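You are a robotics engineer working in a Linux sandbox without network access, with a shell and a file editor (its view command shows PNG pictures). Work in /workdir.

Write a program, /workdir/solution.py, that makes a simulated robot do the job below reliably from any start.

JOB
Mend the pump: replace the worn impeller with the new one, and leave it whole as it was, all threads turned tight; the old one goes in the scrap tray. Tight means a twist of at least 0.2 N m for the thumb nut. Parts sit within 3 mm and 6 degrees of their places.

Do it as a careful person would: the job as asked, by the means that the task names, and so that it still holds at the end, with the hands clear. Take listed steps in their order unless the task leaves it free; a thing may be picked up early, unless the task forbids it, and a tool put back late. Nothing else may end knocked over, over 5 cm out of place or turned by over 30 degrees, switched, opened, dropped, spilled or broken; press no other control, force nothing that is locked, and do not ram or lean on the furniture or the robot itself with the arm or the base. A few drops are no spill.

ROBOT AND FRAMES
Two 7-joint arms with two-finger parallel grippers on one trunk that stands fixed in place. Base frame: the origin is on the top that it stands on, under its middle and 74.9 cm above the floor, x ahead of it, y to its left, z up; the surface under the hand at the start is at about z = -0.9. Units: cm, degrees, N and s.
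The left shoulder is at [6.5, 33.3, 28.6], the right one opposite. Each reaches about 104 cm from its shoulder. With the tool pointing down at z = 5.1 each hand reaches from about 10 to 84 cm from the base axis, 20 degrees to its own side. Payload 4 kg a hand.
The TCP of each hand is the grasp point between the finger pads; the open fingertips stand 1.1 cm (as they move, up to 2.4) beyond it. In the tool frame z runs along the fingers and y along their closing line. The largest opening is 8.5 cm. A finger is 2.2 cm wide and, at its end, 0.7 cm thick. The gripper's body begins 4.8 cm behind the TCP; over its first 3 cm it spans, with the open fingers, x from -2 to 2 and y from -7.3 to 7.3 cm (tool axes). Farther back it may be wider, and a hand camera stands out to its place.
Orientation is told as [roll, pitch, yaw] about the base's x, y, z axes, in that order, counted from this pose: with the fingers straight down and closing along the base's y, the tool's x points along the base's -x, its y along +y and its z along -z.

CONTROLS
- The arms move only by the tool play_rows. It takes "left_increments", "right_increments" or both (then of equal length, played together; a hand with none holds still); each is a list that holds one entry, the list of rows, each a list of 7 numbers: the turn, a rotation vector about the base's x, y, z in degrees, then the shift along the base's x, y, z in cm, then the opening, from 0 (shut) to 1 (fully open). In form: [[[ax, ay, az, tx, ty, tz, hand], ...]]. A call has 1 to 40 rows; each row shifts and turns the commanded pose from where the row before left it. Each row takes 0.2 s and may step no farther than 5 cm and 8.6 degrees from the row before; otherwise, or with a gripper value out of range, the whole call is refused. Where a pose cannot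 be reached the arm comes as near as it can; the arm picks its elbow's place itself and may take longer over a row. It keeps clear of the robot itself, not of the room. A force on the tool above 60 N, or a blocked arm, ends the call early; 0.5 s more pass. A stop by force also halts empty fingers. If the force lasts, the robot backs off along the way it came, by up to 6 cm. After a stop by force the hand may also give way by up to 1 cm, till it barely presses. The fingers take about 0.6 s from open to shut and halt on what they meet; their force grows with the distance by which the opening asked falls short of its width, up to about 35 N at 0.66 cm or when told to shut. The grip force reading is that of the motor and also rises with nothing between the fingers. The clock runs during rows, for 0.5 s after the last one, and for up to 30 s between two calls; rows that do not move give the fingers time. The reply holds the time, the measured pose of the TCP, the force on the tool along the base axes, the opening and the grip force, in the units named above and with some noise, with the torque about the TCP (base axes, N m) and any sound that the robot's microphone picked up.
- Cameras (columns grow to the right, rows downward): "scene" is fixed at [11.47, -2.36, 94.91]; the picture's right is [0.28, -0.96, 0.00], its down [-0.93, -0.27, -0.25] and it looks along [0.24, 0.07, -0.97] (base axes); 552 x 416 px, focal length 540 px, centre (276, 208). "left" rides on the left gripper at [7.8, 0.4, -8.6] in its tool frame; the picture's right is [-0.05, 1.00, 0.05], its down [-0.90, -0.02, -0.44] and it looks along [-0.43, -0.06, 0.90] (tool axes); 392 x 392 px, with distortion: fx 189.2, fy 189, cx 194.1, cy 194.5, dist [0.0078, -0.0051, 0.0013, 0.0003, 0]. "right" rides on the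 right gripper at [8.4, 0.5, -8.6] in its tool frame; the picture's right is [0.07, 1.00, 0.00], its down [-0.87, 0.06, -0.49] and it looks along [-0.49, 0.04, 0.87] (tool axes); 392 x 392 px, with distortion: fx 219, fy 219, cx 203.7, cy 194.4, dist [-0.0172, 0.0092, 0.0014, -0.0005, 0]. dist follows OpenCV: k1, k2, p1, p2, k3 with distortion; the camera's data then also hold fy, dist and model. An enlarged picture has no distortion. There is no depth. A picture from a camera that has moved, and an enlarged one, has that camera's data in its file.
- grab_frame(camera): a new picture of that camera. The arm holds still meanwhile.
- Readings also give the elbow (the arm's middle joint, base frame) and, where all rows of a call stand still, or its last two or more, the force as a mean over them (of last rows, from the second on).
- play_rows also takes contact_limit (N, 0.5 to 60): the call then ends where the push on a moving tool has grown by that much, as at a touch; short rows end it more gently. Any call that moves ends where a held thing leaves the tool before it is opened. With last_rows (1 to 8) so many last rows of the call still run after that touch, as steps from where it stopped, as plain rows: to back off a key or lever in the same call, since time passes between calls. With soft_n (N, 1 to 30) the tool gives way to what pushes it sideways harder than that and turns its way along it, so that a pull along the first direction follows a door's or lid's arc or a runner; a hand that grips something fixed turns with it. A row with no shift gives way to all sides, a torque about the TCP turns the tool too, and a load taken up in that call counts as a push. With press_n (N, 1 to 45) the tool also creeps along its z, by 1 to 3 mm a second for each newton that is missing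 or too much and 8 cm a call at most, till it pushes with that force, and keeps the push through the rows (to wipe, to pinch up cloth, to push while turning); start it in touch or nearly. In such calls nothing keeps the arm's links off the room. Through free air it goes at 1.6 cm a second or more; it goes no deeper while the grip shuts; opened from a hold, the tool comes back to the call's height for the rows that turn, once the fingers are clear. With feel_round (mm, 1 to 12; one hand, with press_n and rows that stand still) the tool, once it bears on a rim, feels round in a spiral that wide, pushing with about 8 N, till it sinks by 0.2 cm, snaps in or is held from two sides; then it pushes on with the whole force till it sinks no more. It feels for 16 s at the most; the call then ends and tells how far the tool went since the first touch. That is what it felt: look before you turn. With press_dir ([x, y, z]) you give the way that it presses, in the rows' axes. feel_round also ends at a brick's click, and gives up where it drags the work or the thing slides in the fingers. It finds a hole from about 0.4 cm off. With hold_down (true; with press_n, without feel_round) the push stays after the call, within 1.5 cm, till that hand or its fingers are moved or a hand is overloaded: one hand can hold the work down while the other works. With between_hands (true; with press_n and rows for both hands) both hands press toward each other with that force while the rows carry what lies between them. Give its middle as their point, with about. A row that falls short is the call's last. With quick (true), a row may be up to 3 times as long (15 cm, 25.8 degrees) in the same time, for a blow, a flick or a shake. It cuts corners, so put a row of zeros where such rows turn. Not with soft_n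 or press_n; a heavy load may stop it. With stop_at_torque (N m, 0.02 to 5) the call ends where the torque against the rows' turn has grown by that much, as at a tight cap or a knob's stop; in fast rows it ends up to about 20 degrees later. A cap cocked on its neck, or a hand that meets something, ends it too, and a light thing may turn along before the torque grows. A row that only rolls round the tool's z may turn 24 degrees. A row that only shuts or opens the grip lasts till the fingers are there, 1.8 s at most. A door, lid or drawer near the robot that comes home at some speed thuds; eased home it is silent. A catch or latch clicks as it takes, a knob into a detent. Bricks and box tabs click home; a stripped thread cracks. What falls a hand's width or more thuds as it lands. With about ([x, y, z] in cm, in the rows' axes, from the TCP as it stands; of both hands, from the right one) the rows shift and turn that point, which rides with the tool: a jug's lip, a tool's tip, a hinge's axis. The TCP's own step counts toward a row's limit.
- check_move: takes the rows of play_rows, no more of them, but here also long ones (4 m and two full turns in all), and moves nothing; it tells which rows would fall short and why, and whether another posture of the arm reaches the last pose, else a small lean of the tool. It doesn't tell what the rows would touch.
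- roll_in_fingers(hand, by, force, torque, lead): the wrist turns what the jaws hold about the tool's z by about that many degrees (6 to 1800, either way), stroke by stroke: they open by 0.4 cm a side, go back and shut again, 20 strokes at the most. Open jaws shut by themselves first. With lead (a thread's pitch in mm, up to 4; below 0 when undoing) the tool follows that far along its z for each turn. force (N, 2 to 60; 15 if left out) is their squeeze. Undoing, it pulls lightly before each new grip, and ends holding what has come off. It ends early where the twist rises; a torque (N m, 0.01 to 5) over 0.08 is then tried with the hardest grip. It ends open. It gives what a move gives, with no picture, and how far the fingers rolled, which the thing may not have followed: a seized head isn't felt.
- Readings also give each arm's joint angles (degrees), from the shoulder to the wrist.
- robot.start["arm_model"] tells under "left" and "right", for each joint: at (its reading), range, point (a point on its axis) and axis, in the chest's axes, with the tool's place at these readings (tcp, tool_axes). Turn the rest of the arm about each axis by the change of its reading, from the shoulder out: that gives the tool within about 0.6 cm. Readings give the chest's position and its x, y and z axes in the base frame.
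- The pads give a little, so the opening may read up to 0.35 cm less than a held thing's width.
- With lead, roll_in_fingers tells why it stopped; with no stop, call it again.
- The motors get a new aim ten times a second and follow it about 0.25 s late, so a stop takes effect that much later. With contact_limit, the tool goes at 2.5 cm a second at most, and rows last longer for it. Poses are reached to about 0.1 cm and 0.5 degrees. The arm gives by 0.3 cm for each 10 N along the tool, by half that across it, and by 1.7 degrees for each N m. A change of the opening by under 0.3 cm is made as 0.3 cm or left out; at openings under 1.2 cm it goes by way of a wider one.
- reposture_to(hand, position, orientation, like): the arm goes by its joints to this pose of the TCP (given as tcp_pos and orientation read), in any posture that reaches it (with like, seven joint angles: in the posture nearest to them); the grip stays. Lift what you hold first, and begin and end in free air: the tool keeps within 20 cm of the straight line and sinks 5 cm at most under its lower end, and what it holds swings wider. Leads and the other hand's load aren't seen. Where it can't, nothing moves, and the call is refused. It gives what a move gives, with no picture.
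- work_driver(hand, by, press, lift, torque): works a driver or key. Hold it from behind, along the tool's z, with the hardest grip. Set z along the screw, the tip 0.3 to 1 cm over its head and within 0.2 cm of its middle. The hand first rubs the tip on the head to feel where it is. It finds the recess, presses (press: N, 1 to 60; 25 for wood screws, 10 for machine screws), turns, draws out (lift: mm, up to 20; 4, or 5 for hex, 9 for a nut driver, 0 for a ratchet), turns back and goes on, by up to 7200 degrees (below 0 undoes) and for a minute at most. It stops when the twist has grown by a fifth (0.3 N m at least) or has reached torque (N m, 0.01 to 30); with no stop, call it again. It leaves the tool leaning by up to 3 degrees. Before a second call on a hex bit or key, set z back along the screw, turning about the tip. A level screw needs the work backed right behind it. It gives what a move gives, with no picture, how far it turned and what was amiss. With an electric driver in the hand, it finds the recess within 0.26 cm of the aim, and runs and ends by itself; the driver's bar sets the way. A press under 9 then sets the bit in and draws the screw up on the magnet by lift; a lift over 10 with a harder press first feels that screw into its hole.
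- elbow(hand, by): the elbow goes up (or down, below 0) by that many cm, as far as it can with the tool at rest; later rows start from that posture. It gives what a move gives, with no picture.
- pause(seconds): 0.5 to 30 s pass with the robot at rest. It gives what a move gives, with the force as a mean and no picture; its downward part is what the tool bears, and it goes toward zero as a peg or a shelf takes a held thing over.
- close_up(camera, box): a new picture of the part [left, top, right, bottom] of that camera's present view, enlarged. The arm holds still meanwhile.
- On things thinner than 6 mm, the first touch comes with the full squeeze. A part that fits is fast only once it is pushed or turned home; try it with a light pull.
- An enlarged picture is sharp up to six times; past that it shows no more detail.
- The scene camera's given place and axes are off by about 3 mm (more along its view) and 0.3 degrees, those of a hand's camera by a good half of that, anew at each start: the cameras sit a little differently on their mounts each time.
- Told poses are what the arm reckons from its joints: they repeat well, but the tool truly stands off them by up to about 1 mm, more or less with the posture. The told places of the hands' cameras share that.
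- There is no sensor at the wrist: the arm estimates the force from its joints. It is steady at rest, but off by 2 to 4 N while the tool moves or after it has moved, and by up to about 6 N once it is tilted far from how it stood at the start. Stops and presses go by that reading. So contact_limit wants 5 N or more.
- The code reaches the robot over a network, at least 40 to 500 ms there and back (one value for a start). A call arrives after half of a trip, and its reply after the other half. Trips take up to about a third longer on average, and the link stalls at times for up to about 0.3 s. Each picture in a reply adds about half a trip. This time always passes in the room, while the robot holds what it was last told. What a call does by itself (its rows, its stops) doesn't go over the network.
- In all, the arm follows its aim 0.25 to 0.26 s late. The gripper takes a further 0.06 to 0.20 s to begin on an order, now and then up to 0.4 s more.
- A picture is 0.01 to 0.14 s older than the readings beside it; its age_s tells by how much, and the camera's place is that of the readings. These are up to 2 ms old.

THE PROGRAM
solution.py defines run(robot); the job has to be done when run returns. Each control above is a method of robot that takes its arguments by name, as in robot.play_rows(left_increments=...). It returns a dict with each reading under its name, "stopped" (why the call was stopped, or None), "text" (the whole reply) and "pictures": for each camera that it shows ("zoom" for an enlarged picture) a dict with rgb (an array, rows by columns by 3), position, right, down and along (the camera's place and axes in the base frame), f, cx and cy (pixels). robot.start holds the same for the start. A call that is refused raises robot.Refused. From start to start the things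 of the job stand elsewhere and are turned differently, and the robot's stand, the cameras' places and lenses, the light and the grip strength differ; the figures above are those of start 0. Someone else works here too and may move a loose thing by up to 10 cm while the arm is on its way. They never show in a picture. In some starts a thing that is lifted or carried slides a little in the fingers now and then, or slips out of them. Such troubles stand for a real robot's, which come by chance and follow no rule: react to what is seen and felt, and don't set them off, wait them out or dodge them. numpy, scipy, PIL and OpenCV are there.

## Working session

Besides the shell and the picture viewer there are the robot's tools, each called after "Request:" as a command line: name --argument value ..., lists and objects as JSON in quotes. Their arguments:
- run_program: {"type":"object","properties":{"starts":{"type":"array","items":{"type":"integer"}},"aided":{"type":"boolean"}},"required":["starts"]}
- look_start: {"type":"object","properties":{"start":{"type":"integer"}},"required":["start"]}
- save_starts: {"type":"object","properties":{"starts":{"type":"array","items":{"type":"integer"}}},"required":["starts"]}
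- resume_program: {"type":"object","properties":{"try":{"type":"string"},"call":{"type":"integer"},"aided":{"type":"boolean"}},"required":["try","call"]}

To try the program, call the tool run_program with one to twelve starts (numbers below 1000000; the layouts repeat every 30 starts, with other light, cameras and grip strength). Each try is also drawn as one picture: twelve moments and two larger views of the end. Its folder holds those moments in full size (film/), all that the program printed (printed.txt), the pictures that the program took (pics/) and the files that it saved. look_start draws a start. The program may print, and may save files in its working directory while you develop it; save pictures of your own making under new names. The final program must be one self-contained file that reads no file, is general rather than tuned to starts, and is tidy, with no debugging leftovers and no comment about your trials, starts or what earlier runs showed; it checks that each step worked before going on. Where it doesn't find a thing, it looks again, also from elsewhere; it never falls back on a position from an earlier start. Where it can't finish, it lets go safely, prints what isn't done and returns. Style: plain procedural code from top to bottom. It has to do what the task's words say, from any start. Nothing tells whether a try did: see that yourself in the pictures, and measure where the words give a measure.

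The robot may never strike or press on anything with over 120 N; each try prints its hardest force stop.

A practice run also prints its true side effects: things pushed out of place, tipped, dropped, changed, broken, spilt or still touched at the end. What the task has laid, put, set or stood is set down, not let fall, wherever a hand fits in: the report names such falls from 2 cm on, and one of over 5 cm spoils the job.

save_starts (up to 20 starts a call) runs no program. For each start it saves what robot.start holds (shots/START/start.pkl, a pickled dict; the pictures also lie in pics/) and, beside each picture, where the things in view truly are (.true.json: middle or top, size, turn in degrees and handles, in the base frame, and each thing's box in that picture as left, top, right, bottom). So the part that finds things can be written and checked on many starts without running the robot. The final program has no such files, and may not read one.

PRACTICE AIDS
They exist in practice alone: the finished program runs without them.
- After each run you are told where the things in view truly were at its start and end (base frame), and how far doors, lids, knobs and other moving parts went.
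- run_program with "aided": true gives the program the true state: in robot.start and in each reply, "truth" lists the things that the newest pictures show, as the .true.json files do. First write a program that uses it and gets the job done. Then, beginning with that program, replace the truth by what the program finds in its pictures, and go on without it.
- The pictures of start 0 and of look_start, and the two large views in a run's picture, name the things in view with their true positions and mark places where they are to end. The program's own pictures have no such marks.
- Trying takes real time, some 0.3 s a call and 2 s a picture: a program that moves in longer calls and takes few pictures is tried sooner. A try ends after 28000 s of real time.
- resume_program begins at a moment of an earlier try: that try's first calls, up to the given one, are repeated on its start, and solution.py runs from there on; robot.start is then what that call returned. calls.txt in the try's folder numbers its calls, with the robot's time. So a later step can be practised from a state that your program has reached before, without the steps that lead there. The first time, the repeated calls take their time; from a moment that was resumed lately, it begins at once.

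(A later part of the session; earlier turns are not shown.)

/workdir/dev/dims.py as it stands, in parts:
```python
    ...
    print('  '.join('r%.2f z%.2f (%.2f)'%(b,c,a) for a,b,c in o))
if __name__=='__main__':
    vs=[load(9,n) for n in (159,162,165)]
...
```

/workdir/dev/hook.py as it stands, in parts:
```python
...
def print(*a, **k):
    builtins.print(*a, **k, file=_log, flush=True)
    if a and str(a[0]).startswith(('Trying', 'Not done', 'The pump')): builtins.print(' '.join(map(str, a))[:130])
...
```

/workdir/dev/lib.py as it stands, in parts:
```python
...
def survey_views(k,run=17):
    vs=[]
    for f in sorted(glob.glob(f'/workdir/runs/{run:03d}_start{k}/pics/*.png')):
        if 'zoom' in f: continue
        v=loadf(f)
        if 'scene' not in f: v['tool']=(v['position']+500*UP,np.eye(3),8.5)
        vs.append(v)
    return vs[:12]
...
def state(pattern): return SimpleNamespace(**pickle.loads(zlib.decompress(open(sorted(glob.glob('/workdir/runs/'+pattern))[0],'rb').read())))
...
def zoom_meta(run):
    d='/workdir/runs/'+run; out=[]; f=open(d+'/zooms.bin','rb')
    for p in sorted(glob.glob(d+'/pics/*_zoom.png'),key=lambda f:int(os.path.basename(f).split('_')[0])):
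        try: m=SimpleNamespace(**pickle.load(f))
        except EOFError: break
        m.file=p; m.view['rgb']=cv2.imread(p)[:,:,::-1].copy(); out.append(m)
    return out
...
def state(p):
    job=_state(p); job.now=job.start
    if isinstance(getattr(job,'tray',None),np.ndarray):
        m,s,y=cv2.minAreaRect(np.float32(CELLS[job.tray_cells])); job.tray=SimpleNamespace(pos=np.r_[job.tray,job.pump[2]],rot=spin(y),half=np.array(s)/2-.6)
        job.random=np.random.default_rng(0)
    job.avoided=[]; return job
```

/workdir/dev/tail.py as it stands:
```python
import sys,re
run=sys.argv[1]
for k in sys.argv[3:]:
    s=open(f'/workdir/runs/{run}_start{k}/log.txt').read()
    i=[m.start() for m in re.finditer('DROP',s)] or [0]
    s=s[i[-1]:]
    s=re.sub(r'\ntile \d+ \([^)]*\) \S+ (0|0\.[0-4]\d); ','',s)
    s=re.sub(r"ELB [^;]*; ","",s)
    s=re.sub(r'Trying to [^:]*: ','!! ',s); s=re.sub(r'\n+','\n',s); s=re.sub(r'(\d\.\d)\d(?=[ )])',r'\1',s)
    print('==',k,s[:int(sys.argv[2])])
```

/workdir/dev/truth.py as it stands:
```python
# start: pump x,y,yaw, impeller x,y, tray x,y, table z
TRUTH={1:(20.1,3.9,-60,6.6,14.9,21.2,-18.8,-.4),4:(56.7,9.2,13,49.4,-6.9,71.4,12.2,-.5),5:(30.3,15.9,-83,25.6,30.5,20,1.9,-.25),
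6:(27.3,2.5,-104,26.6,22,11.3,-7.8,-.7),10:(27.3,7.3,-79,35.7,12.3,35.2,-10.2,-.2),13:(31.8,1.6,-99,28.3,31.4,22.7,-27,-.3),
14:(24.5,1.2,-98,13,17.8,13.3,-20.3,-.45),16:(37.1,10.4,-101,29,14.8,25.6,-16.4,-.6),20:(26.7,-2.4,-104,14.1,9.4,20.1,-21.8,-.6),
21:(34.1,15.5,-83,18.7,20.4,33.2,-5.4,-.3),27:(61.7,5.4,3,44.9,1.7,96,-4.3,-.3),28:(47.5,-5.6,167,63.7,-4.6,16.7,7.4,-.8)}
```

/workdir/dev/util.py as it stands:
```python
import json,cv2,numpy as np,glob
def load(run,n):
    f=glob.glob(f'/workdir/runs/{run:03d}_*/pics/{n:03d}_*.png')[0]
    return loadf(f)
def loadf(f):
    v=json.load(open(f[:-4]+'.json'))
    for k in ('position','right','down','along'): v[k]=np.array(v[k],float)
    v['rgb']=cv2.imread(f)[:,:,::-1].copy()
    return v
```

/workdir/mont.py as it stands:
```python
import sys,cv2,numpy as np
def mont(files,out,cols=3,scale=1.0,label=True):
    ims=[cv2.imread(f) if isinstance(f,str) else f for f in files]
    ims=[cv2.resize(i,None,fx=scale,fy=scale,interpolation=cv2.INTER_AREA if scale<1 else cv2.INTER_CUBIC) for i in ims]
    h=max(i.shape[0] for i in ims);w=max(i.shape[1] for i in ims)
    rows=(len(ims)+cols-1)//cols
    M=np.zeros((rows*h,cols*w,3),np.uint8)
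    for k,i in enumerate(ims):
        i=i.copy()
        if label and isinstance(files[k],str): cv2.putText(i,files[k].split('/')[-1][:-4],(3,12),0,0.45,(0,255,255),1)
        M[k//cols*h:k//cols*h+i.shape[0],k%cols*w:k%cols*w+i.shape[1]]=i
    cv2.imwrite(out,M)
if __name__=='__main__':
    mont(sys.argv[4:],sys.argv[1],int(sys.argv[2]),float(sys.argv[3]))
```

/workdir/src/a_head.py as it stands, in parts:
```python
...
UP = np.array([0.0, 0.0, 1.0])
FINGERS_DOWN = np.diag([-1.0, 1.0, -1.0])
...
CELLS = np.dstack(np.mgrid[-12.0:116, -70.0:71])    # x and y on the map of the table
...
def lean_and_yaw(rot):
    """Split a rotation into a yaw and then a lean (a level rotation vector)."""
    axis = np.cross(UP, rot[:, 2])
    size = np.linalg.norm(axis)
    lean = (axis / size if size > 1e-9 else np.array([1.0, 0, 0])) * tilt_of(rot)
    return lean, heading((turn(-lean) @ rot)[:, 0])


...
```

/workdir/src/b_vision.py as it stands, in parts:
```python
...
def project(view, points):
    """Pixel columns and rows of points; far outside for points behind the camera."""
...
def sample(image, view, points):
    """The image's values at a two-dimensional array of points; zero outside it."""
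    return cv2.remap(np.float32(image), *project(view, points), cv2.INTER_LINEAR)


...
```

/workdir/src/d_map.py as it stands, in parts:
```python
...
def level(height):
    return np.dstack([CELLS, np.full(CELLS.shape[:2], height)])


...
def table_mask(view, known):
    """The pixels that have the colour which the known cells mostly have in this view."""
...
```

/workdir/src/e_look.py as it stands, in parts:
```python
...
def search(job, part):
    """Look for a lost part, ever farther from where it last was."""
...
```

```bash
cd /workdir; python3 dev/tail.py 035 100000 189 | head -c 2500; echo; python3 dev/tail.py 035 100000 192 | head -c 5000; cat dev/t_search.py
```

```text
== 189 DROP second nut [47. 32. 36.] 494
!! the part slipped out of the fingers.
NOWAY other hand 4.28; NOWAY other hand 4.29; NOWAY other hand 4.29; 
tile 39 (42.5 -11.7 1.0) 64.3 0.55; near (42.4 -11.0 1.7) 100.1 0.27; !! the second nut isn't found.
tile 8 (39.2 2.6 7.5) 19.8 0.56; near (40.1 1.6 6.4) 50.8 0.14; 
tile 17 (39.2 3.3 0.6) 170.8 0.71; near (39.3 3.2 0.6) 179.3 0.64; 
tile 22 (45.3 -6.7 1.2) 82.0 0.52; near (45.2 -7.8 1.2) 90.4 0.31; 
tile 26 (42.9 0.8 1.6) 75.5 0.51; near (41.7 0.9 2.0) 124.6 0.34; 
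tile 39 (42.1 -11.7 1.1) 62.5 0.54; near (40.8 -10.8 2.2) 99.7 0.35; found astray (39.3 3.2 1.5); 
second nut > table right (52.7) 157.6 t 2573; look astray (0.0 -0.1) 0.35; !! the fingers met something on their way to the second nut.
tile 3 (34.2 -9.1 1.3) 61.6 0.50; near (34.5 -8.6 1.2) 74.6 0; !! the second nut isn't found.
tile 5 (46.1 -1.2 0.8) 60.3 0.56; near (45.9 -1.8 1.7) 127.7 0.40; 
tile 5 (45.6 -5.0 1.4) 63.2 0.51; near (45.6 -6.0 1.3) 67.5 0.33; 
tile 9 (57.3 7.8 1.9) 92.1 0.87; near (57.8 7.0 0.8) 18.5 0; !! the second nut isn't found.
tile 3 (45.2 -7.4 2.0) 72.8 0.50; near (45.1 -8.2 1.6) 83.0 0.32; 
tile 9 (55.2 14.2 1.0) 83.1 0.76; near (55.1 14.9 1.0) 86.8 0; !! the second nut isn't found.
tile 5 (45.6 -4.5 1.2) 62.8 0.55; near (45.7 -4.1 1.4) 67.8 0.34; 
tile 5 (45.8 -1.5 1.3) 64.5 0.55; near (45.7 -2.7 1.4) 68.5 0.38; 
tile 9 (57.5 7.4 1.8) 93.3 0.82; near (57.1 7.2 1.2) 115.9 0; !! the second nut isn't found.
tile 0 (38.7 1.0 1.6) 86.9 0.52; near (37.0 1.9 1.3) 51.1 0.37; 
tile 1 (37.0 3.8 12.5) 106.1 0.55; near (35.8 4.5 13.7) 88.2 0.29; 
tile 3 (43.4 -10.9 0.0) 108.9 0.55; near (42.3 -11.1 1.3) 85.0 0.36; 
tile 3 (39.2 -10.9 0.7) 94.9 0.52; near (38.4 -11.0 1.5) 79.4 0.30; 
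tile 5 (46.0 -4.9 1.1) 57.8 0.56; near (46.0 -5.9 1.2) 49.6 0.27; !! the second nut isn't found.
tile 3 (39.2 -10.6 0.8) 89.8 0.55; near (38.8 -11.0 1.4) 88.5 0.28; 
tile 3 (41.6 -10.7 1.7) 89.6 0.53; near (40.3 -11.0 1.7) 85.5 0.36; 
tile 9 (54.8 14.3 0.5) 93.8 0.81; near (54.8 13.8 1.1) 92.9 0; !! the second nut isn't found.
tile 5 (45.6 -4.6 1.3) 64.6 0.54; near (45.6 -4.7 1.4) 67.9 0.47; 
tile 5 (45.8 -1.5 1.3) 64.2 0.54; near (45.6 -2.7 1.5) 75.3 0.37; 
tile 8 (42.5 -12.0 1.3) 70.9 0.60; near (40.9 -11.4 1.4) 69.0 0.21; !! the second nut isn't found.
Not done: take off the second nut; take off the cover; take off the ring; take off the cap; take off the worn impeller; fit the new impeller; fit the cap; fit the ring; fit the cover; fit the second nut
== 192 DROP worn impeller [24. -5. 20.] 943
!! the part slipped out of the fingers.
tile 0 (22.7 -4.8 1.2) 143.2 1.23; near (22.8 -4.8 1.3) 142.3 0.84; found astray (22.0 -4.9 2.3); 
worn impeller > table right (68.5) 128.0 t 1012; look astray (-0.0 0.1) 0.85; !! the fingers met something on their way to the worn impeller.
tile 0 (22.8 -4.8 1.2) 142.2 0.67; near (22.7 -4.7 1.2) 142.2 0.93; found astray (22.0 -4.8 2.3); 
worn impeller > table right (83.2) 95.0 t 1110; look astray (0.2 -0.1) 0.40; !! the fingers met something on their way to the worn impeller.
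tile 0 (22.8 -4.7 1.2) 141.5 1.02; near (22.7 -4.8 1.3) 142.3 0.95; found astray (22.0 -4.9 2.3); 
worn impeller > table right (83.6) 128.0 t 1189; look astray (-0.0 0.0) 0.87; !! the fingers met something on their way to the worn impeller.
tile 0 (22.8 -4.7 1.3) 141.8 0.88; near (22.8 -4.7 1.2) 142.4 0.96; found astray (22.0 -4.8 2.3); 
worn impeller > table left (85.9) 128.0 t 1260; look astray (0.0 -0.0) 0.54; !! the fingers met something on their way to the worn impeller.
tile 0 (22.7 -4.5 1.2) 150.5 1.16; near (22.8 -4.7 1.3) 145.0 0.86; found astray (22.1 -4.8 2.3); 
worn impeller > table left (101.1) 128.0 t 1329; look astray (-0.0 -0.0) 0.85; !! the fingers met something on their way to the worn impeller.
tile 0 (22.8 -4.7 1.3) 145.1 1.05; near (22.8 -4.7 1.2) 145.0 0.89; found astray (22.1 -4.8 2.3); 
worn impeller > table right (103.8) 128.0 t 1407; look astray (-0.0 0.1) 0.88; 
SHORT right t1427 1/2 at [20  7 13.] lean[-47  -9.] yaw55 goal [19  7 13.] lean[-50 -14.] yaw61 q[ 74  60 -18  62  25 108 142.] other[31 54 43.] | right hand out of reach, approached as far as the arm can: row 4 (row 4: the arm would meet the other arm; short by 1.5 cm and 7.0 degrees) right joints allow a turn about the tool's z of: [230.0, -50.0] | right hand would fall short: row 1 (row 1: the arm would meet the other arm; short by 1.4 cm and 7.0 degrees; no clear posture reaches the last pose from here; it does with the tool turned by [-3.0, 9.0, -12.0] degrees about the base axes)
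!! the right arm was stopped on its way: out of reach.
worn impeller > table right (107.8) 128.0 t 1432; look astray (-0.6 0.4) 0.13; !! the worn impeller isn't where it was.
tile 0 (22.9 -4.7 1.3) 144.6 0.99; near (22.8 -4.7 1.2) 143.4 0.79; found astray (22.1 -4.7 2.3); 
worn impeller > table right (102.8) 128.0 t 1599; look astray (0.0 0.0) 0.83; !! the fingers met something on their way to the worn impeller.
tile 0 (22.8 -4.7 1.2) 144.9 1.04; near (22.9 -4.6 1.3) 143.6 0.84; found astray (22.1 -4.7 2.3); 
worn impeller > table right (105.7) 95.0 t 1682; look astray (0.3 -0.3) 0.34; !! the fingers met something on their way to the worn impeller.
Not done: take off the worn impeller; fit the new impeller; fit the cap; fit the ring; fit the cover; fit the second nut; fit the first nut; see the worn impeller in the tray.

exec(open('/workdir/dev/lib.py').read())
import itertools,multiprocessing as mp
cv2.setNumThreads(1)
def job_at(run,t):
    fs=[f for f in sorted(glob.glob(f'/workdir/runs/{run}/state_*')) if int(os.path.basename(f).split('_')[1])/10<=t]
    return state(run+'/'+os.path.basename(fs[-1]))
def one(a):
    run,i,ms=a; job=job_at(run,ms[0].t)
    part=[p for p in job.parts.values() if job.skip_to.endswith(p.name.replace(' ',''))][0]
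    if ms[0].part is not None: part=job.parts[ms[0].part.name]
    views=[m.view for m in ms]; t=time.time()
    pts=[ms[0].point] if len(ms)==3 else suspects(job,part,views,ms[0].point)
    R=[best_pose(job,part,views,p) for p in pts]
    if not R: return None
    r=max(R,key=lambda r:r.score)
    return r.score,f'{run[-2:]} {i} n{len(ms)} {part.name[:8]} {middle_of(job,r).round(1)} t{tilt_of(r.rot):.0f} S{r.score:.2f} e{r.edge:.2f} i{r.inside:.2f} o{r.outside:.2f} {time.time()-t:.0f}s'
A=[]
for run in sorted(sum([glob.glob('/workdir/runs/'+p) for p in sys.argv[1:]],[])):
    run=os.path.basename(run)
    S=[(i,m) for i,m in enumerate(zoom_meta(run)) if 'search' in m.who]
    for k,g in itertools.groupby(S,key=lambda im:tuple(im[1].point)):
        g=list(g); A.append((run,g[0][0],[m for _,m in g]))
with mp.Pool(os.cpu_count()) as P:
    for r in P.map(one,A,1):
        if r and r[0]>.45: print(r[1])
```

```bash
cd /workdir; cat src/b_vision.py
```

```text
# ------------------------------------------------------------------ vision

def project(view, points):
    """Pixel columns and rows of points; far outside for points behind the camera."""
    axes = np.array([view["right"], view["down"], view["along"]], np.float32)
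    local = (np.asarray(points) - view["position"]).astype(np.float32) @ axes.T
    depth = np.maximum(local[..., 2], 1e-2)
    x, y = local[..., 0] / depth, local[..., 1] / depth
    if "dist" in view:
        r2 = np.minimum(x * x + y * y, 2.5)
        gain = 1 + view["dist"][0] * r2 + view["dist"][1] * r2 * r2
        x, y = x * gain, y * gain
    u = np.clip(view["cx"] - 0.5 + view["f"] * x, -9999, 9999)
    v = np.clip(view["cy"] - 0.5 + view.get("fy", view["f"]) * y, -9999, 9999)
    return np.float32(u), np.float32(v)


def sample(image, view, points):
    """The image's values at a two-dimensional array of points; zero outside it."""
    return cv2.remap(np.float32(image), *project(view, points), cv2.INTER_LINEAR)


def edge_field(view, blur):
    """Edge strength and direction (as a doubled angle), evened out for contrast."""
    if "edges" not in view:
        image = cv2.GaussianBlur(np.sqrt(np.float32(view["rgb"]) + 10), (0, 0), 1.1)
        gx, gy = cv2.Sobel(image, -1, 1, 0) / 8, cv2.Sobel(image, -1, 0, 1) / 8
        xx, xy, yy = (gx * gx).sum(2), (gx * gy).sum(2), (gy * gy).sum(2)
        level = 2 * cv2.GaussianBlur(xx + yy, (0, 0), 3.3) + 0.07 ** 2
        view["edges"] = np.dstack([(xx - yy) / level, 2 * xy / level])
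    if blur < 0.5:
        return view["edges"]
    return cv2.GaussianBlur(view["edges"], (0, 0), blur) * np.float32(np.hypot(1, blur / 1.2))


def arc(x, radius, height, start=0, span=360, count=48):
    angle = np.radians(start + span * (np.arange(count) + 0.5) / count)
    cos, sin = np.cos(angle), np.sin(angle)
    return np.c_[x + radius * cos, radius * sin, height + 0 * cos, -sin, cos, 0 * cos]


def segment(start, end, count):
    start, end = np.array(start, float), np.array(end, float)
    along = np.tile((end - start) / np.linalg.norm(end - start), (count, 1))
    return np.c_[np.linspace(start, end, count + 2)[1:-1], along]


def outline(kind, eye):
    """Points and tangents of the edges that an eye sees, in the part's frame."""
    if kind == "closed pump":
        nuts = [np.array([x, 0, 0.52]) for x in (STUD, -STUD)]
        return np.vstack([outline("cover", eye)[:-COVER_EYE_POINTS]]
                         + [outline("nut", eye - at) + np.r_[at, 0, 0, 0] for at in nuts])
    shape = SHAPES[kind]
    lines = [arc(0, *shape.profile[i]) for i in shape.edges]
    for (r0, z0), (r1, z1) in zip(shape.profile, shape.profile[1:]):
        if abs(r0 - r1) < 0.02 and z1 - z0 > 0.41 and np.hypot(*eye[:2]) > 2 * r0:
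            graze = np.degrees(np.arccos(r0 / np.hypot(*eye[:2])))
            for side in (graze, -graze):
                foot = spin(heading(eye) + side) @ [r0, 0, 0]
                lines.append(segment(foot + z0 * UP, foot + z1 * UP, 6))
    if kind == "impeller":
        lines += [segment(spin(a) @ [1, y, 1.2], spin(a) @ [2.5, y, 1.0], 6)
                  for a in range(0, 360, 60) for y in (0.1, -0.1)]
    if kind == "cover":
        lines += [segment([x * 3.9, y, .45], [x * 5.7, y, .45], 10)
                  for x in (1, -1) for y in (0.82, -0.82)]
    lines = np.vstack(lines)
    solid = cv2.fillPoly(np.zeros((400, 300), np.uint8),
                         [np.int32(np.round(np.array(shape.profile) * 50)) + [0, 5]], 1)
    solid = cv2.erode(solid, np.ones((3, 3), np.uint8))
    rays = eye - lines[:, :3]
    rays /= np.linalg.norm(rays, axis=1)[:, None]
    way = lines[:, None, :3] + rays[:, None] * np.geomspace(0.06, 8, 50)[:, None]
    rows = np.clip(np.int32(way[..., 2] * 50 + 5.5), 0, 399)
    columns = np.clip(np.int32(np.hypot(way[..., 0], way[..., 1]) * 50 + 0.5), 0, 299)
    lines = lines[~solid[rows, columns].any(1)]
    if kind == "cover":
        count = COVER_EYE_POINTS // 4
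        lines = np.vstack([lines, arc(STUD, .37, .5, count=count), arc(-STUD, .37, .5, count=count),
                           arc(STUD, 1, .45, -110, 220, count), arc(-STUD, 1, .45, 70, 220, count)])
    return lines


def seen_edges(view, kind, scale, pos, rot):
    """Edge points about pos that this view shows, and the field's value on a true edge."""
    lines = outline(kind, rot.T @ (view["position"] - pos) / scale)
    points, tangents = scale * lines[:, :3] @ rot.T, lines[:, 3:] @ rot.T
    u, v = project(view, pos + points)
    u2, v2 = project(view, pos + points + 0.05 * tangents)
    angle = 2 * np.arctan2(v2 - v, u2 - u)
    rows, columns = view["rgb"].shape[:2]
    shown = (u > 2) & (u < columns - 3) & (v > 2) & (v < rows - 3)
    if "tool" in view:
        tcp, axes, opening = view["tool"]
        eye, ends = (view["position"] - tcp) @ axes, (pos + points - tcp) @ axes
        way = np.linspace(eye + 0 * ends, ends, 60)
        y = abs(way[..., 1]) - opening / 2
        shown &= ~((abs(way[..., 0]) < 1.15) & (y > -0.03) & (y < 1.3)
                   & (way[..., 2] < tip_length(opening))).any(0)
    return points[shown], -np.c_[np.cos(angle), np.sin(angle)][shown]


def agreement(view, field, points, expected):
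    """For each row of points, how well they lie on edges of the right direction."""
    if len(expected) < 20:
        return np.zeros(len(points))
    return np.einsum("ijk,jk->i", sample(field, view, points), expected) / len(expected)


def pixels_per_cm(view, point):
    return view["f"] / max(1.0, (point - view["position"]) @ view["along"])


def fit(views, kind, scale, pos, rot, shift, twist=(0, 0, 0), growth=0.0, axes=None):
    """Refine a pose by a shrinking random search.

    shift and twist (along axes) and growth are the expected errors of the
    position, the rotation and the scale.
    """
    axes = np.eye(3) if axes is None else axes
    random = np.random.default_rng(0)
    prior = np.r_[shift, twist, growth].astype(float)
    free = prior > 0
    middle = np.array([0, 0, SHAPES[kind].height / 2 if kind in SHAPES else 0]) * scale
    centre = pos + rot @ middle
    mean, spread = np.zeros(7), np.diag(prior[free] ** 2)
    for blur in (0.12, 0.06, 0.03, 0.012, 0):
        turned = turn(axes @ mean[3:6])
        now = centre + axes @ mean[:3] - turned @ rot @ middle
        edges = [seen_edges(view, kind, scale, now, turned @ rot) for view in views]
        fields = [edge_field(view, blur * pixels_per_cm(view, centre)) for view in views]
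        for _ in range(4):
            tries = np.tile(mean, (200, 1))
            tries[1:, free] = random.multivariate_normal(mean[free], spread, 199)
            turns = turn(tries[:, 3:6] @ axes.T) * (1 + tries[:, 6, None, None])
            scores = np.zeros(len(tries))
            centres = centre + tries[:, :3] @ axes.T
            for view, field, (points, expected) in zip(views, fields, edges):
                moved = (points @ turned - rot @ middle) @ turns.transpose(0, 2, 1)
                scores += agreement(view, field, moved + centres[:, None], expected) / len(views)
            order = np.argsort(0.004 * ((tries[:, free] / prior[free]) ** 2).sum(1) - scores)
            steps = tries[order[:20]][:, free] - mean[free]
            spread = 0.3 * spread + 0.8 * steps.T @ steps / len(steps)
            mean = tries[order[:10]].mean(0)
    rot = turn(axes @ mean[3:6]) @ rot
    return SimpleNamespace(pos=centre + axes @ mean[:3] - rot @ middle * (1 + mean[6]), rot=rot,
                           scale=scale * (1 + mean[6]), score=scores[order[0]])


def colour_points(view, kind, scale, pos, rot):
    """Points about pos that a view shows within a part's outline, and some just outside it."""
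    rim = scale * rim_points(kind)
    inside = (0.85 * rim + 0.15 * rim.mean(0)) @ rot.T
    rim = rim @ rot.T
    hull = rim[cv2.convexHull(np.c_[project(view, pos + rim)], returnPoints=False)[:, 0]]
    ray = pos - view["position"]
    outward = np.cross(ray, np.cross(hull - rim.mean(0), ray))
    return inside, hull + 0.6 * outward / np.linalg.norm(outward + 1e-9, axis=1)[:, None]


def sweep(views, kind, scale, guesses, span, colour=None, step=0.15):
    """Poses, each shifted level to its best place within +-span; the best comes first.

    With a colour, it also counts how well that colour fills the outline and ends there.
    """
    steps = np.linspace(-span, span, 2 * int(span / step) + 1)
    shifts = np.array([[(x, y, 0)] for x in steps for y in steps], np.float32)
    fields = [edge_field(view, step / 2 * pixels_per_cm(view, guesses[0][0])) for view in views]
    masks = [colour and np.float32(colour_mask(view, colour)) for view in views]
    found = []
    for pos, rot in guesses:
        scores = 0
        for view, field, mask in zip(views, fields, masks):
            points, expected = seen_edges(view, kind, scale, pos, rot)
            some = slice(None, None, 1 + len(points) * len(shifts) // 200000)
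            scores += agreement(view, field, pos + shifts + points[some], expected[some])
            if colour:
                inside, outside = colour_points(view, kind, scale, pos, rot)
                scores += 0.7 * sample(mask, view, pos + shifts + inside[::5]).mean(1)
                scores -= 0.3 * sample(mask, view, pos + shifts + outside).mean(1)
        found.append((scores.max(), pos + shifts[scores.argmax(), 0], rot))
    return [each[1:] for each in sorted(found, key=lambda each: -each[0])]


def tint(view):
    """Log ratios red to green and green to blue, and the brightness."""
    if "tint" not in view:
        image = cv2.GaussianBlur(np.float32(view["rgb"]), (0, 0), 0.8)
        logs = np.log(image + 8)
        view["tint"] = logs[..., 0] - logs[..., 1], logs[..., 1] - logs[..., 2], image.max(2)
    return view["tint"]


def colour_mask(view, colour):
    red, green, light = tint(view)
    if colour == "red":
        least = np.clip(np.percentile(red, 70) + 0.3, 0.55, 0.85)
        return (red > least) & (green < red) & (light > 40)
    if colour == "blue":
        return (red + green < -0.55) & (red < -0.15) & (light > 25)
    if colour == "yellow":
        yellow = green - 2 * red + 0.7 * np.log(light + 8)
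        least = np.percentile(yellow, 65) + 0.27
        return (yellow > least) & (green > np.maximum(0.3, 2 * red + 0.1)) & (red > -0.15)
    if colour == "brown":
        return (red > 0.15) & (red < 0.8) & (green > 0) & (green < 0.6)
    return (abs(red) < 0.22) & (abs(green) < 0.25) & (light > 55)
```

```bash
cd /workdir; python3 - <<'E'
import glob,re
for f in sorted(glob.glob('runs/0[23]*_start*/log.txt')):
    t=open(f).read()
    for m in re.finditer('slipped out',t):
        pre=t[max(0,m.start()-130):m.start()]
        if 'DROP' in pre: continue
        post=t[m.end():m.end()+900]
        fo=re.search(r'found \w+ \([^)]*\)',post)
        step=re.findall(r'Trying to ([^:]*):',pre)
        last=re.findall(r'\n([a-z ]+ > \w+ \w+ \([^)]*\) [\d.]+)',t[:m.start()])
        print(f[5:17],step[-1:],last[-1:],fo and fo.group(0))
E
```

```text
020_start32/ ['fit the first nut'] [] None
020_start34/ ['fit the second nut'] [] None
029_start74/ ['take off the worn impeller'] ['worn impeller > tray left (5.05 1.83) 0.00'] found pump (24.46 1.24 8.84)
029_start79/ ['take off the worn impeller'] ['worn impeller > table right (5.07 8.90) 0.00'] found table (26.33 15.35 -0.16)
029_start80/ ['fit the second nut'] ['second nut > pump left (7.29 2.99) 0.00'] found astray (39.86 28.06 1.04)
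029_start86/ ['take off the cap'] ['cap > table right (5.00) 0.00'] None
030_start119 ['take off the first nut'] ['first nut > table left (28.86) 142.00'] found astray (19.32 7.66 0.85)
030_start93/ ['take off the worn impeller'] ['worn impeller > table right (38.37) 95.00'] None
032_start146 ['fit the cap'] ['cap > pump right (5.05 0.05) 0.00'] found table (33.12 -22.71 -0.43)
033_start160 ['back off'] ['cover > table right (5.98) 0.00'] found astray (33.30 -10.18 3.64)
035_start183 ['back off'] ['second nut > table left (5.64) 0.00'] found table (41.07 36.32 -0.96)
035_start184 ['back off'] ['new impeller > pump left (5.45 0.45) 0.00'] found pump (56.72 9.27 8.49)
035_start184 ['fit the cap'] ['cap > table right (32.46) 128.00'] found astray (40.82 -0.59 1.12)
035_start194 ['fit the cap'] ['cap > pump right (5.59 0.59) 0.00'] found astray (20.51 -19.69 1.34)
035_start194 ['fit the cap'] ['cap > table left (32.43) 128.00'] found astray (43.29 69.55 0.58)
035_start199 ['take off the second nut'] ['second nut > table right (5.14) 0.00'] found astray (12.83 5.35 1.47)
035_start199 ['take off the second nut'] ['second nut > table left (8.20) 52.00'] found astray (53.36 17.08 1.16)
035_start199 ['take off the second nut'] ['second nut > table left (59.84) 107.50'] found astray (51.24 19.33 1.16)
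```

```bash
cd /workdir; grep -n -A8 "^new impeller" runs/035_start184/log.txt | head -30 | cut -c1-700; echo ------; grep -n -B4 -A3 "back off" runs/035_start183/log.txt | cut -c1-900; echo -----; grep -n -B4 -A3 "back off" runs/033_start160/log.txt | cut -c1-900
```

```text
25:new impeller > pump left (5.45 0.45) 0.00 t 733; look table (0.21 -0.03) 1.05; learn (0.01 0.01 -0.00) 1.00 0.91; hold (-0.02 0.00 0.00) 0.90 | (-0.02 0.00 -0.06) 1.43 0.96 SLID; enter 3.28 of 3.45; feel 2.85; seated 1.59  0.00; Trying to fit the new impeller: the new impeller doesn't go in.
26-Trying to back off: the part slipped out of the fingers.
27-
28-tile 0 (56.65 9.29 9.67) 1.80 1.31; near (56.67 9.28 9.72) 2.06 1.30; found pump (56.72 9.27 8.49); 
29:new impeller > table left (8.60) 0.00 t 819; look pump (-0.07 -0.01) 0.90; learn (-0.05 0.00 0.01) 1.00 0.91; hold (0.04 -0.00 -0.00) 0.92 | (0.01 -0.02 0.10) 1.34 0.95 ; rests 0.13; look table (-0.03 0.02) 1.05; Trying to fit the new impeller: the new impeller didn't sit fast in its place.
30-
31:new impeller > pump left (5.00 0.00) 0.00 t 866; look table (-0.02 0.00) 1.04; learn (-0.01 -0.03 0.00) 1.00 0.94; hold (0.03 0.00 -0.00) 0.91 | (0.03 -0.00 -0.06) 0.93 0.95 ; enter 3.20 of 3.45; feel 2.81; seated 2.52  -0.90; Trying to fit the new impeller: the new impeller doesn't go in.
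32-hold (0.02 -0.02 -0.00) 0.91 | (0.03 -0.02 0.07) 1.62 0.95 ; rests 0.03; look table (-0.06 0.05) 1.04; 
33:new impeller > pump left (5.00 0.00) 0.00 t 923; look table (0.01 -0.02) 1.05; learn (0.02 -0.00 -0.01) 1.00 0.96; hold (-0.00 -0.02 -0.00) 0.92 | (0.02 -0.01 -0.07) 0.82 0.94 ; enter 3.22 of 3.45; feel 2.96; seated 0.03  37.00; top 0.06; look pump (0.01 -0.00) 0.61; 
34-cap > pump left (5.43 0.43) 0.00 t 970; look table (0.01 -0.02) 1.20; learn (0.06 -0.01 -0.01) 0.99 0.96; 
35-DROP cap [56.  8. 16.] 986
36-Trying to fit the cap: the part slipped out of the fingers.
37-
38-tile 0 (49.36 14.69 10.19) 53.45 0.81; near (50.86 13.55 9.44) 90.73 0; 
39-tile 7 (44.50 18.98 0.32) 178.15 1.49; near (44.50 18.99 0.33) 178.73 1.25; found astray (44.51 18.97 1.12); 
40-cap > table right (32.46) 128.00 t 1122; look astray (0.01 0.02) 0.77; learn (0.07 0.01 -0.00) 1.01 0.84; Trying to fit the cap: the part slipped out of the fingers.
41-
------
9-
10-tile 5 (38.80 4.67 0.19) 42.58 1.32; near (38.80 4.66 0.15) 42.12 1.15; found astray (38.27 4.81 -0.45); 
11-first nut > table right (7.75) 20.00 t 387; look astray (-0.00 0.00) 0.71; learn (0.03 0.03 0.00) 1.00 0.56; hold (0.04 -0.05 -0.00) 0.61 | (-0.01 -0.07 0.00) 1.76 0.78 SLID; rests -0.00; look table (0.03 -0.06) 0.87; 
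12-second nut > table left (5.64) 0.00 t 453; look pump (0.03 -0.03) 0.89; ELB l 17>4; .05 .04 .06 .03 .07 .05 .02 .05 .03 .05 .04 .04 .04 .14 .03 .03 .14 .04 .01 .25 learn (-0.06 -0.02 0.01) 1.01 1.04; hold (-0.04 -0.02 -0.00) 0.97 | (-0.11 -0.01 0.05) 1.15 1.00 ; rests 1.24; Trying to take off the second nut: the second nut didn't come to rest on the table.
13:Trying to back off: the part slipped out of the fingers.
14-
15-tile 0 (41.07 36.41 -0.03) 8.97 1.32; near (41.07 36.32 -0.09) 1.24 1.04; found table (41.07 36.32 -0.96); 
16-cover > table left (5.04) 0.00 t 672; look pump (0.03 -0.01) 0.85; learn (-0.01 -0.00 0.01) 1.00 0.80; hold (-0.05 -0.04 -0.00) 0.85 | (-0.08 -0.02 -0.00) 0.55 0.92 SLID; rests 0.03; top 0.01; look table (-0.05 -0.04) 1.02; 
-----
47-tile 1 (35.25 1.32 6.58) 49.47 0.79; near (35.25 1.33 6.53) 49.31 0.88; found astray (34.95 3.44 4.77); 
48-cover > table left (5.56) 0.00 t 2221; Trying to fit the cover: the left arm finds no way.
49-
50-cover > table right (5.98) 0.00 t 2240; look astray (0.01 0.01) 0.94; learn (0.07 -0.05 -0.03) 0.99 0.74; Trying to fit the cover: the right arm finds no way.
51:Trying to back off: the part slipped out of the fingers.
52-
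53-tile 0 (30.51 -10.72 4.23) 87.63 0.98; near (30.53 -10.71 4.18) 88.00 1.15; found astray (33.30 -10.18 3.64); 
54-cover > table left (8.56) 52.00 t 2316; ELB r 5>5; look astray (0.14 0.03) 0.54; learn (-0.05 0.03 0.06) 1.04 0.77; ELB l -14>-4; hold (0.31 -0.00 -0.00) 0.18 | (-1.20 -0.19 1.86) 13.78 0.76 SLID; rests -0.26; top 0.04; look table (-0.07 0.58) 1.13; 
```

```bash
cd /workdir; cat runs/035_start*/log.txt | grep -o "Trying to [^.]*" | sed 's/Trying to [^:]*: //' | sort | uniq -c | sort -rn
```

```text
     49 the part slipped out of the fingers
     27 there is no room for the cap
      8 the second nut isn't found
      7 the fingers met something on their way to the worn impeller
      6 the fingers met something on their way to the cap
      4 the left arm fell short
      3 the second nut didn't come to rest on the table
      3 the left arm was stopped on its way: out of reach
      3 the left arm finds no way
      2 the right arm was stopped on its way: out of reach
      2 the new impeller doesn't go in
      2 the new impeller didn't sit fast in its place
      2 the fingers didn't get the cap
      1 the worn impeller isn't where it was
      1 the second nut isn't where it was
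      1 the ring isn't where it was
      1 the right arm was stopped on its way: stopped in row 8 (right hand): the arm was blocked (upper arm on something outside); the commanded pose is now the measured one
      1 the left arm was stopped on its way: stopped in row 9 (left hand): the arm was blocked; the commanded pose is now the measured one
      1 the left arm was stopped on its way: stopped in row 4 (left hand): the force on the tool passed its limit at 72 N (the readings are from after the stop); the commanded pose is now the measured one
      1 the left arm was stopped on its way: stopped in row 17 (left hand): the force on the tool passed its limit at 72 N (the readings are from after the stop); the commanded pose is now the measured one
      1 the fingers met something on their way to the second nut
      1 the fingers didn't get the worn impeller
      1 the fingers didn't get the second nut
      1 the fingers didn't get the first nut
      1 the cap isn't where it was
      1 the cap doesn't come off
```

```bash
cd /workdir; awk '$2>755 && $2<785' runs/035_start184/calls.txt | cut -c1-260; echo; awk '$2>890 && $2<912' runs/035_start184/calls.txt | cut -c1-260; head -5 runs/035_start184/calls.txt | cut -c1-300; grep -n "didn't come to rest" runs/035_start*/log.txt | sed 's/\(.\{110\}\).*\(.\{190\}\)$/\1 ... \2/'
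```

```text
499 755.1 s play_rows
500 757.1 s play_rows
501 774.2 s play_rows
502 779.1 s play_rows
503 783.1 s play_rows
504 783.3 s check_move
505 784.9 s play_rows

557 900.7 s play_rows
558 904.4 s play_rows
559 908.2 s play_rows
560 909.1 s elbow
561 909.3 s check_move
562 910.8 s play_rows
1 0.1 s check_move
2 1.6 s play_rows
3 1.7 s grab_frame
4 1.8 s check_move
5 3.7 s play_rows
runs/035_start183/log.txt:12:second nut > table left (5.64) 0.00 t 453; look pump (0.03 -0.03) 0.89; ELB l 17> ... n (-0.06 -0.02 0.01) 1.01 1.04; hold (-0.04 -0.02 -0.00) 0.97 | (-0.11 -0.01 0.05) 1.15 1.00 ; rests 1.24; Trying to take off the second nut: the second nut didn't come to rest on the table.
runs/035_start192/log.txt:12:second nut > table left (5.13) 0.00 t 435; look pump (0.03 0.02) 0.91; ELB l 25>5 ... arn (-0.09 0.01 0.01) 1.01 1.07; hold (-0.04 -0.03 0.00) 1.12 | (-0.10 -0.02 0.04) 0.82 1.14 ; rests 0.92; Trying to take off the second nut: the second nut didn't come to rest on the table.
runs/035_start192/log.txt:13:hold (-0.01 0.02 -0.00) 1.01 | (-0.04 -0.00 0.02) 1.05 1.04 ; rests 3.75; Trying to take off the second nut: the second nut didn't come to rest on the table.
```

```bash
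cd /workdir; awk '$2>735 && $2<790' runs/035_start184/calls.txt | tr '\n' ';'; echo; awk '$2>880 && $2<912' runs/035_start184/calls.txt | tr '\n' ';'; echo; sed -n 1,14p runs/035_start192/log.txt | cut -c1-520; echo; sed -n 1,9p runs/035_start183/log.txt | cut -c1-400
```

```text
483 735.6 s play_rows;484 737.6 s play_rows;485 737.7 s close_up;486 739.1 s play_rows;487 740.1 s play_rows;488 744.3 s play_rows;489 745.2 s play_rows;490 746.2 s play_rows;491 747.4 s play_rows;492 747.4 s close_up;493 747.6 s check_move;494 749.5 s play_rows;495 751.5 s play_rows;496 751.5 s close_up;497 753.2 s play_rows;498 754.2 s play_rows;499 755.1 s play_rows;500 757.1 s play_rows;501 774.2 s play_rows;502 779.1 s play_rows;503 783.1 s play_rows;504 783.3 s check_move;505 784.9 s play_rows;506 785.1 s close_up;507 785.2 s check_move;508 787.6 s play_rows;
554 880.5 s play_rows;555 881.5 s play_rows;556 883.5 s play_rows;557 900.7 s play_rows;558 904.4 s play_rows;559 908.2 s play_rows;560 909.1 s elbow;561 909.3 s check_move;562 910.8 s play_rows;
cal left [25.691  2.541  9.245  0.172  0.195  1.004] [0.041] [0.4 0.2 0.5 0.4] 0.84
cal [0.172 0.195 0.123] [0. 0. 0.] [25.691  2.541 -0.132] 1.0637 -82.2
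cal right [25.687  2.58   9.472 -0.378  0.107  0.996] [0.038] [0.2 0.3 0.1 0.4] 0.8
cal [-0.378  0.107  0.276] [ 0.   -0.04 -0.05] [25.691  2.541 -0.101] 1.0594 -82.1

first nut > table right (5.15) 0.00 t 116; look pump (0.02 -0.03) 0.84; .05 .05 .03 .03 .01 .02 .13 .04 .03 .04 .05 .04 .03 .05 .05 .03 .04 .04 .11 .06 .02 .15 .02 .32 learn (-0.14 0.03 0.00) 1.00 1.03; 
DROP first nut [ 36. -13.   9.] 337
Trying to take off the first nut: the part slipped out of the fingers.

tile 0 (36.93 -12.77 0.91) 42.85 1.39; near (36.91 -12.80 0.95) 42.09 1.16; found astray (37.39 -12.55 0.40); 
first nut > table left (6.73) 20.00 t 376; look astray (0.01 0.07) 1.03; learn (0.04 -0.01 -0.01) 0.98 0.94; hold (-0.04 0.00 -0.00) 0.92 | (0.15 0.01 -0.22) 0.55 1.06 SLID; rests 0.18; look table (-0.18 -0.06) 1.05; 
second nut > table left (5.13) 0.00 t 435; look pump (0.03 0.02) 0.91; ELB l 25>5; .03 .05 .02 .04 .04 .04 .07 .04 .05 .05 .05 .04 .01 .03 .04 .04 .03 .03 .05 .03 .27 learn (-0.09 0.01 0.01) 1.01 1.07; hold (-0.04 -0.03 0.00) 1.12 | (-0.10 -0.02 0.04) 0.82 1.14 ; rests 0.92; Trying to take off the second nut: the second nut didn't come to rest on the table.
hold (-0.01 0.02 -0.00) 1.01 | (-0.04 -0.00 0.02) 1.05 1.04 ; rests 3.75; Trying to take off the second nut: the second nut didn't come to rest on the table.
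hold (-0.01 -0.00 0.00) 1.06 | (-0.04 0.02 0.01) 1.08 1.09 ; rests -0.17; look table (0.17 0.04) 1.07; 

cal left [34.379 12.526  8.402  0.095  0.065  1.   ] [0.069] [0.3 0.1 0.4 0.4] 0.81
cal [ 0.095  0.065 -0.051] [0. 0. 0.] [34.379 12.526 -0.97 ] 1.0831 -88.2
cal right [34.435 12.558  8.458 -0.091  0.199  0.999] [0.048] [-0.1 -0.1 -0.1 -0.1] 0.8
cal [-0.091  0.199 -0.059] [-0.06 -0.03 -0.06] [34.379 12.526 -0.965] 1.0823 -88.2

first nut > table right (5.12) 0.00 t 107; look pump (0.01 -0.01) 0.88; 0.02 .05 .05 .00 .04 .13 .04 .04 .01 .05 .05 .06 .05 .03 0.01 .04 .02 .03 .03 .29 learn (0.02 -0.02 0.00) 1.00 0.91; 
DROP first nut [26.  1.  9.] 275
Trying to take off the first nut: the part slipped out of the fingers.
```

```bash
cd /workdir; cat > /tmp/t2.py <<'E'
exec(open('dev/lib.py').read())
ims=[]
for run,t0,t1 in (('035_start183',560,640),('035_start192',540,680)):
    for m in zoom_meta(run):
        if t0<m.t<t1:
            print(run,m.t,m.who,m.view['tool'][0],lean_and_yaw(m.view['tool'][1]@FINGERS_DOWN)[1],os.path.basename(m.file))
E
python3 /tmp/t2.py; ls runs/035_start192/film
```

```text
035_start183 633.6 held_view/learn_hold [34.14 19.39 13.59] 139.7 443_zoom.png
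035_start192 639.3 held_view/learn_hold [24.76  9.3  14.23] 145.5 424_zoom.png
035_start192 646.7 held_view/check_hold [39.06 33.92  6.53] 120.09982546685328 429_zoom.png
035_start192 668.3 held_view/check_hold [49.18 27.95  6.67] 179.79912732894977 445_zoom.png
00_0s.png
01_45s.png
02_89s.png
03_152s.png
04_237s.png
05_365s.png
06_601s.png
07_741s.png
08_916s.png
09_1154s.png
10_1420s.png
11_1732s.png
```

```bash
cd /workdir; cat dev/mont.py | head -20; python3 dev/mont.py /tmp/m.png 3 0.6 runs/035_start192/film/0[2-7]*.png; cat runs/035_start184/printed.txt | head -20
```

```text
Trying to take off the cover: the part slipped out of the fingers.
Trying to take off the ring: the part slipped out of the fingers.
Trying to take off the cap: the part slipped out of the fingers.
Trying to fit the new impeller: the new impeller doesn't go in.
Trying to back off: the part slipped out of the fingers.
Trying to fit the new impeller: the new impeller didn't sit fast in its place.
Trying to fit the new impeller: the new impeller doesn't go in.
Trying to fit the cap: the part slipped out of the fingers.
Trying to fit the cap: the part slipped out of the fingers.
Trying to fit the cap: there is no room for the cap.
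Trying to fit the cap: there is no room for the cap.
Trying to fit the cap: there is no room for the cap.
Trying to fit the cap: there is no room for the cap.
Trying to fit the cap: there is no room for the cap.
Trying to fit the cap: there is no room for the cap.
Trying to fit the cap: there is no room for the cap.
Trying to fit the cap: there is no room for the cap.
Not done: fit the cap; fit the ring; fit the cover; fit the second nut; fit the first nut; see the worn impeller in the tray.
Trying to set the part down: there is no room for the cap.cat: dev/mont.py: No such file or directory
python3.13: can't open file '/workdir/dev/mont.py': [Errno 2] No such file or directory
```

View /tmp/m.png

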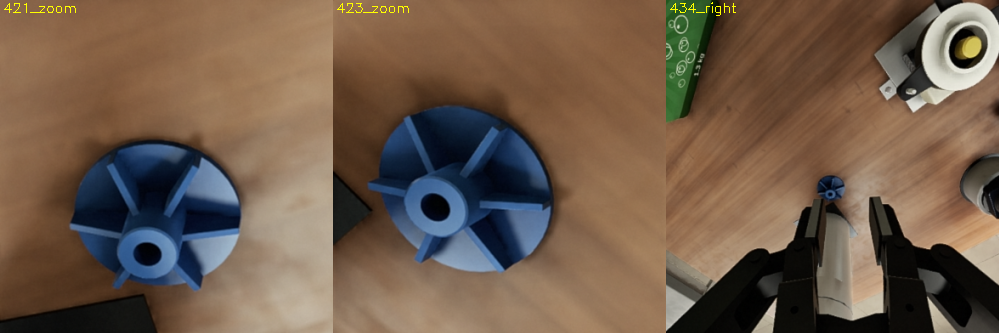

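```bash
cd /workdir; python3 mont.py /tmp/m.png 3 0.7 runs/035_start192/film/0[3-8]*.png
```

```text
(no output)
```

View /tmp/m.png

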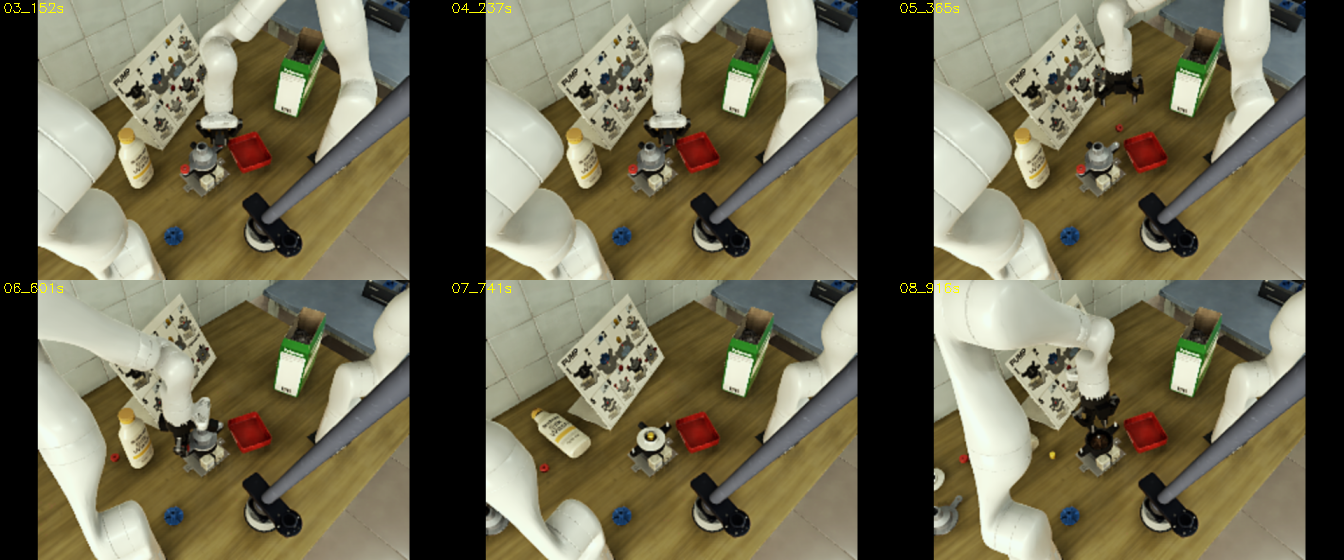

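```bash
cd /workdir; cat > /tmp/t3.py <<'E'
exec(open('dev/lib.py').read())
job=state('035_start192/state_*take_off_firstnut*')
print(job.heights[12+30:12+43,70+13:70+27])
vs=survey_views(192,35)
known = (CELLS[..., 0] > 5) & (CELLS[..., 0] < 50) & (abs(CELLS[..., 1]) < 35)
ims=[]
for v in vs:
    m=table_mask(v,known)
    u,w=project(v,np.array([36,19,8.]))
    if not(0<u<v['rgb'].shape[1] and 0<w<v['rgb'].shape[0]): continue
    im=v['rgb'][:,:,::-1].copy(); im2=im.copy(); im2[m>0]=im2[m>0]*.5+(120,0,120)
    c=lambda i: cv2.resize(cv2.getRectSubPix(i,(130,130),(float(u),float(w))),(200,200))
    ims.append(np.vstack([c(im),c(im2)]))
cv2.imwrite('/tmp/m.png',np.hstack(ims))
E
python3 /tmp/t3.py
```

```text
[[0. 0. 0. 0. 0. 0. 0. 0. 0. 0. 0. 0. 0. 0.]
 [0. 0. 0. 0. 0. 0. 0. 0. 0. 0. 0. 0. 0. 0.]
 [0. 0. 0. 0. 0. 0. 0. 0. 0. 0. 0. 0. 0. 0.]
 [0. 0. 0. 0. 0. 0. 0. 0. 0. 0. 0. 0. 0. 0.]
 [0. 0. 0. 0. 0. 0. 0. 0. 0. 0. 0. 0. 0. 0.]
 [0. 0. 0. 0. 0. 0. 0. 0. 0. 1. 0. 0. 0. 0.]
 [0. 0. 0. 0. 0. 0. 0. 0. 0. 0. 0. 0. 0. 0.]
 [0. 0. 0. 0. 0. 0. 0. 0. 0. 0. 0. 0. 0. 0.]
 [0. 0. 0. 0. 0. 0. 0. 0. 0. 0. 0. 0. 0. 0.]
 [0. 0. 0. 0. 0. 0. 0. 0. 0. 0. 0. 0. 0. 0.]
 [0. 0. 0. 0. 0. 0. 0. 0. 0. 0. 0. 0. 0. 0.]
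 [0. 0. 0. 0. 0. 0. 0. 0. 0. 0. 0. 0. 0. 0.]
 [0. 0. 0. 0. 0. 0. 0. 0. 0. 0. 0. 0. 0. 0.]]
```

View /tmp/m.png

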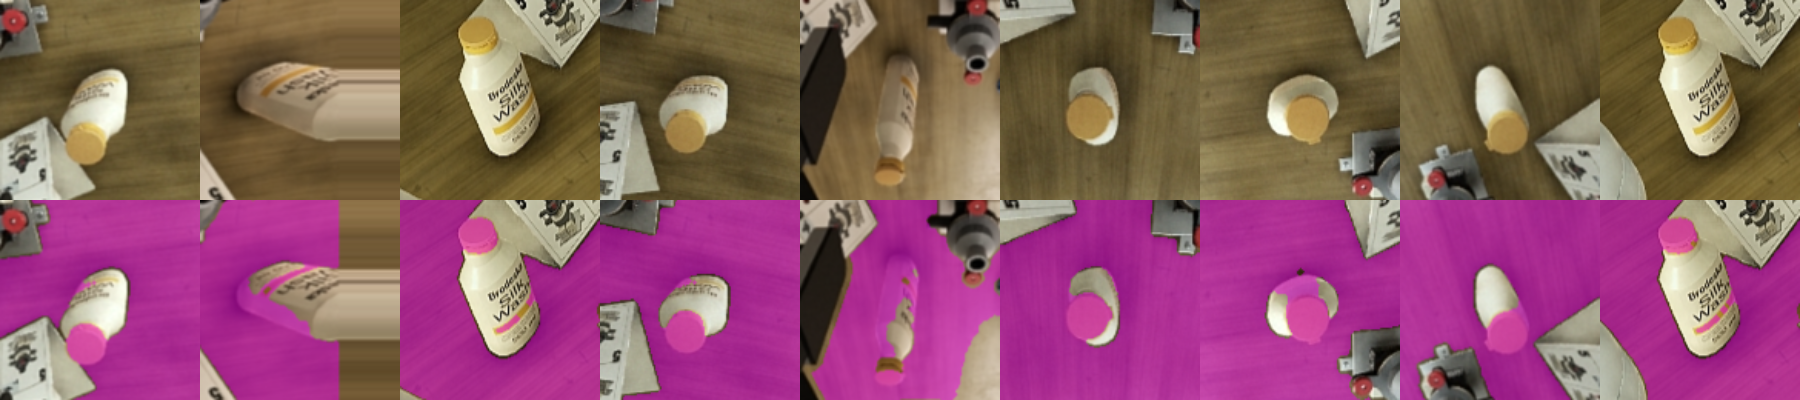

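```bash
cd /workdir
cat > dev/t_map2.py <<'E'
exec(open('/workdir/dev/lib.py').read())
def views_run(run):
    vs=[]
    for f in sorted(glob.glob(f'/workdir/runs/{run}/pics/*.png'),key=lambda f:int(os.path.basename(f).split('_')[0])):
        if 'zoom' in f: break
        v=loadf(f)
        if 'scene' not in f: v['tool']=(v['position']+500*UP,np.eye(3),8.5)
        vs.append(v)
    return vs
known = (CELLS[..., 0] > 5) & (CELLS[..., 0] < 50) & (abs(CELLS[..., 1]) < 35)
def diffs(vs):
    masks=np.array([sample(table_mask(v,known),v,level(0))>.9 for v in vs])
    logs=np.array([sample(cv2.GaussianBlur(np.log(np.float32(v['rgb'])+8),(0,0),1.2),v,level(0)) for v in vs])
    logs=np.ma.masked_array(logs,np.repeat(~masks[...,None],3,-1))
    logs-=np.ma.median(logs[:,known],axis=1)[:,None,None]
    for _ in range(2):
        off=logs-np.ma.median(logs,axis=0)
        logs-=np.ma.median(off.reshape(len(vs),-1,3),axis=1)[:,None,None]
    return logs-np.ma.median(logs,axis=0)
if __name__=='__main__' and len(sys.argv)>1:
    rows=[]
    for run in sys.argv[1:]:
        d=diffs(views_run(run))
        rows.append(np.hstack([np.uint8(np.clip(128+200*x.filled(-9),0,255))[100::-1,::-1,::-1] for x in d[:12]]))
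    w=max(r.shape[1] for r in rows)
    cv2.imwrite('/tmp/m.png',np.vstack([np.pad(r,((0,0),(0,w-r.shape[1]),(0,0))) for r in rows]))
E
python3 dev/t_map2.py 035_start192 035_start181 035_start183 035_start184 035_start187 035_start194 035_start195 035_start197
```

```text
(no output)
```

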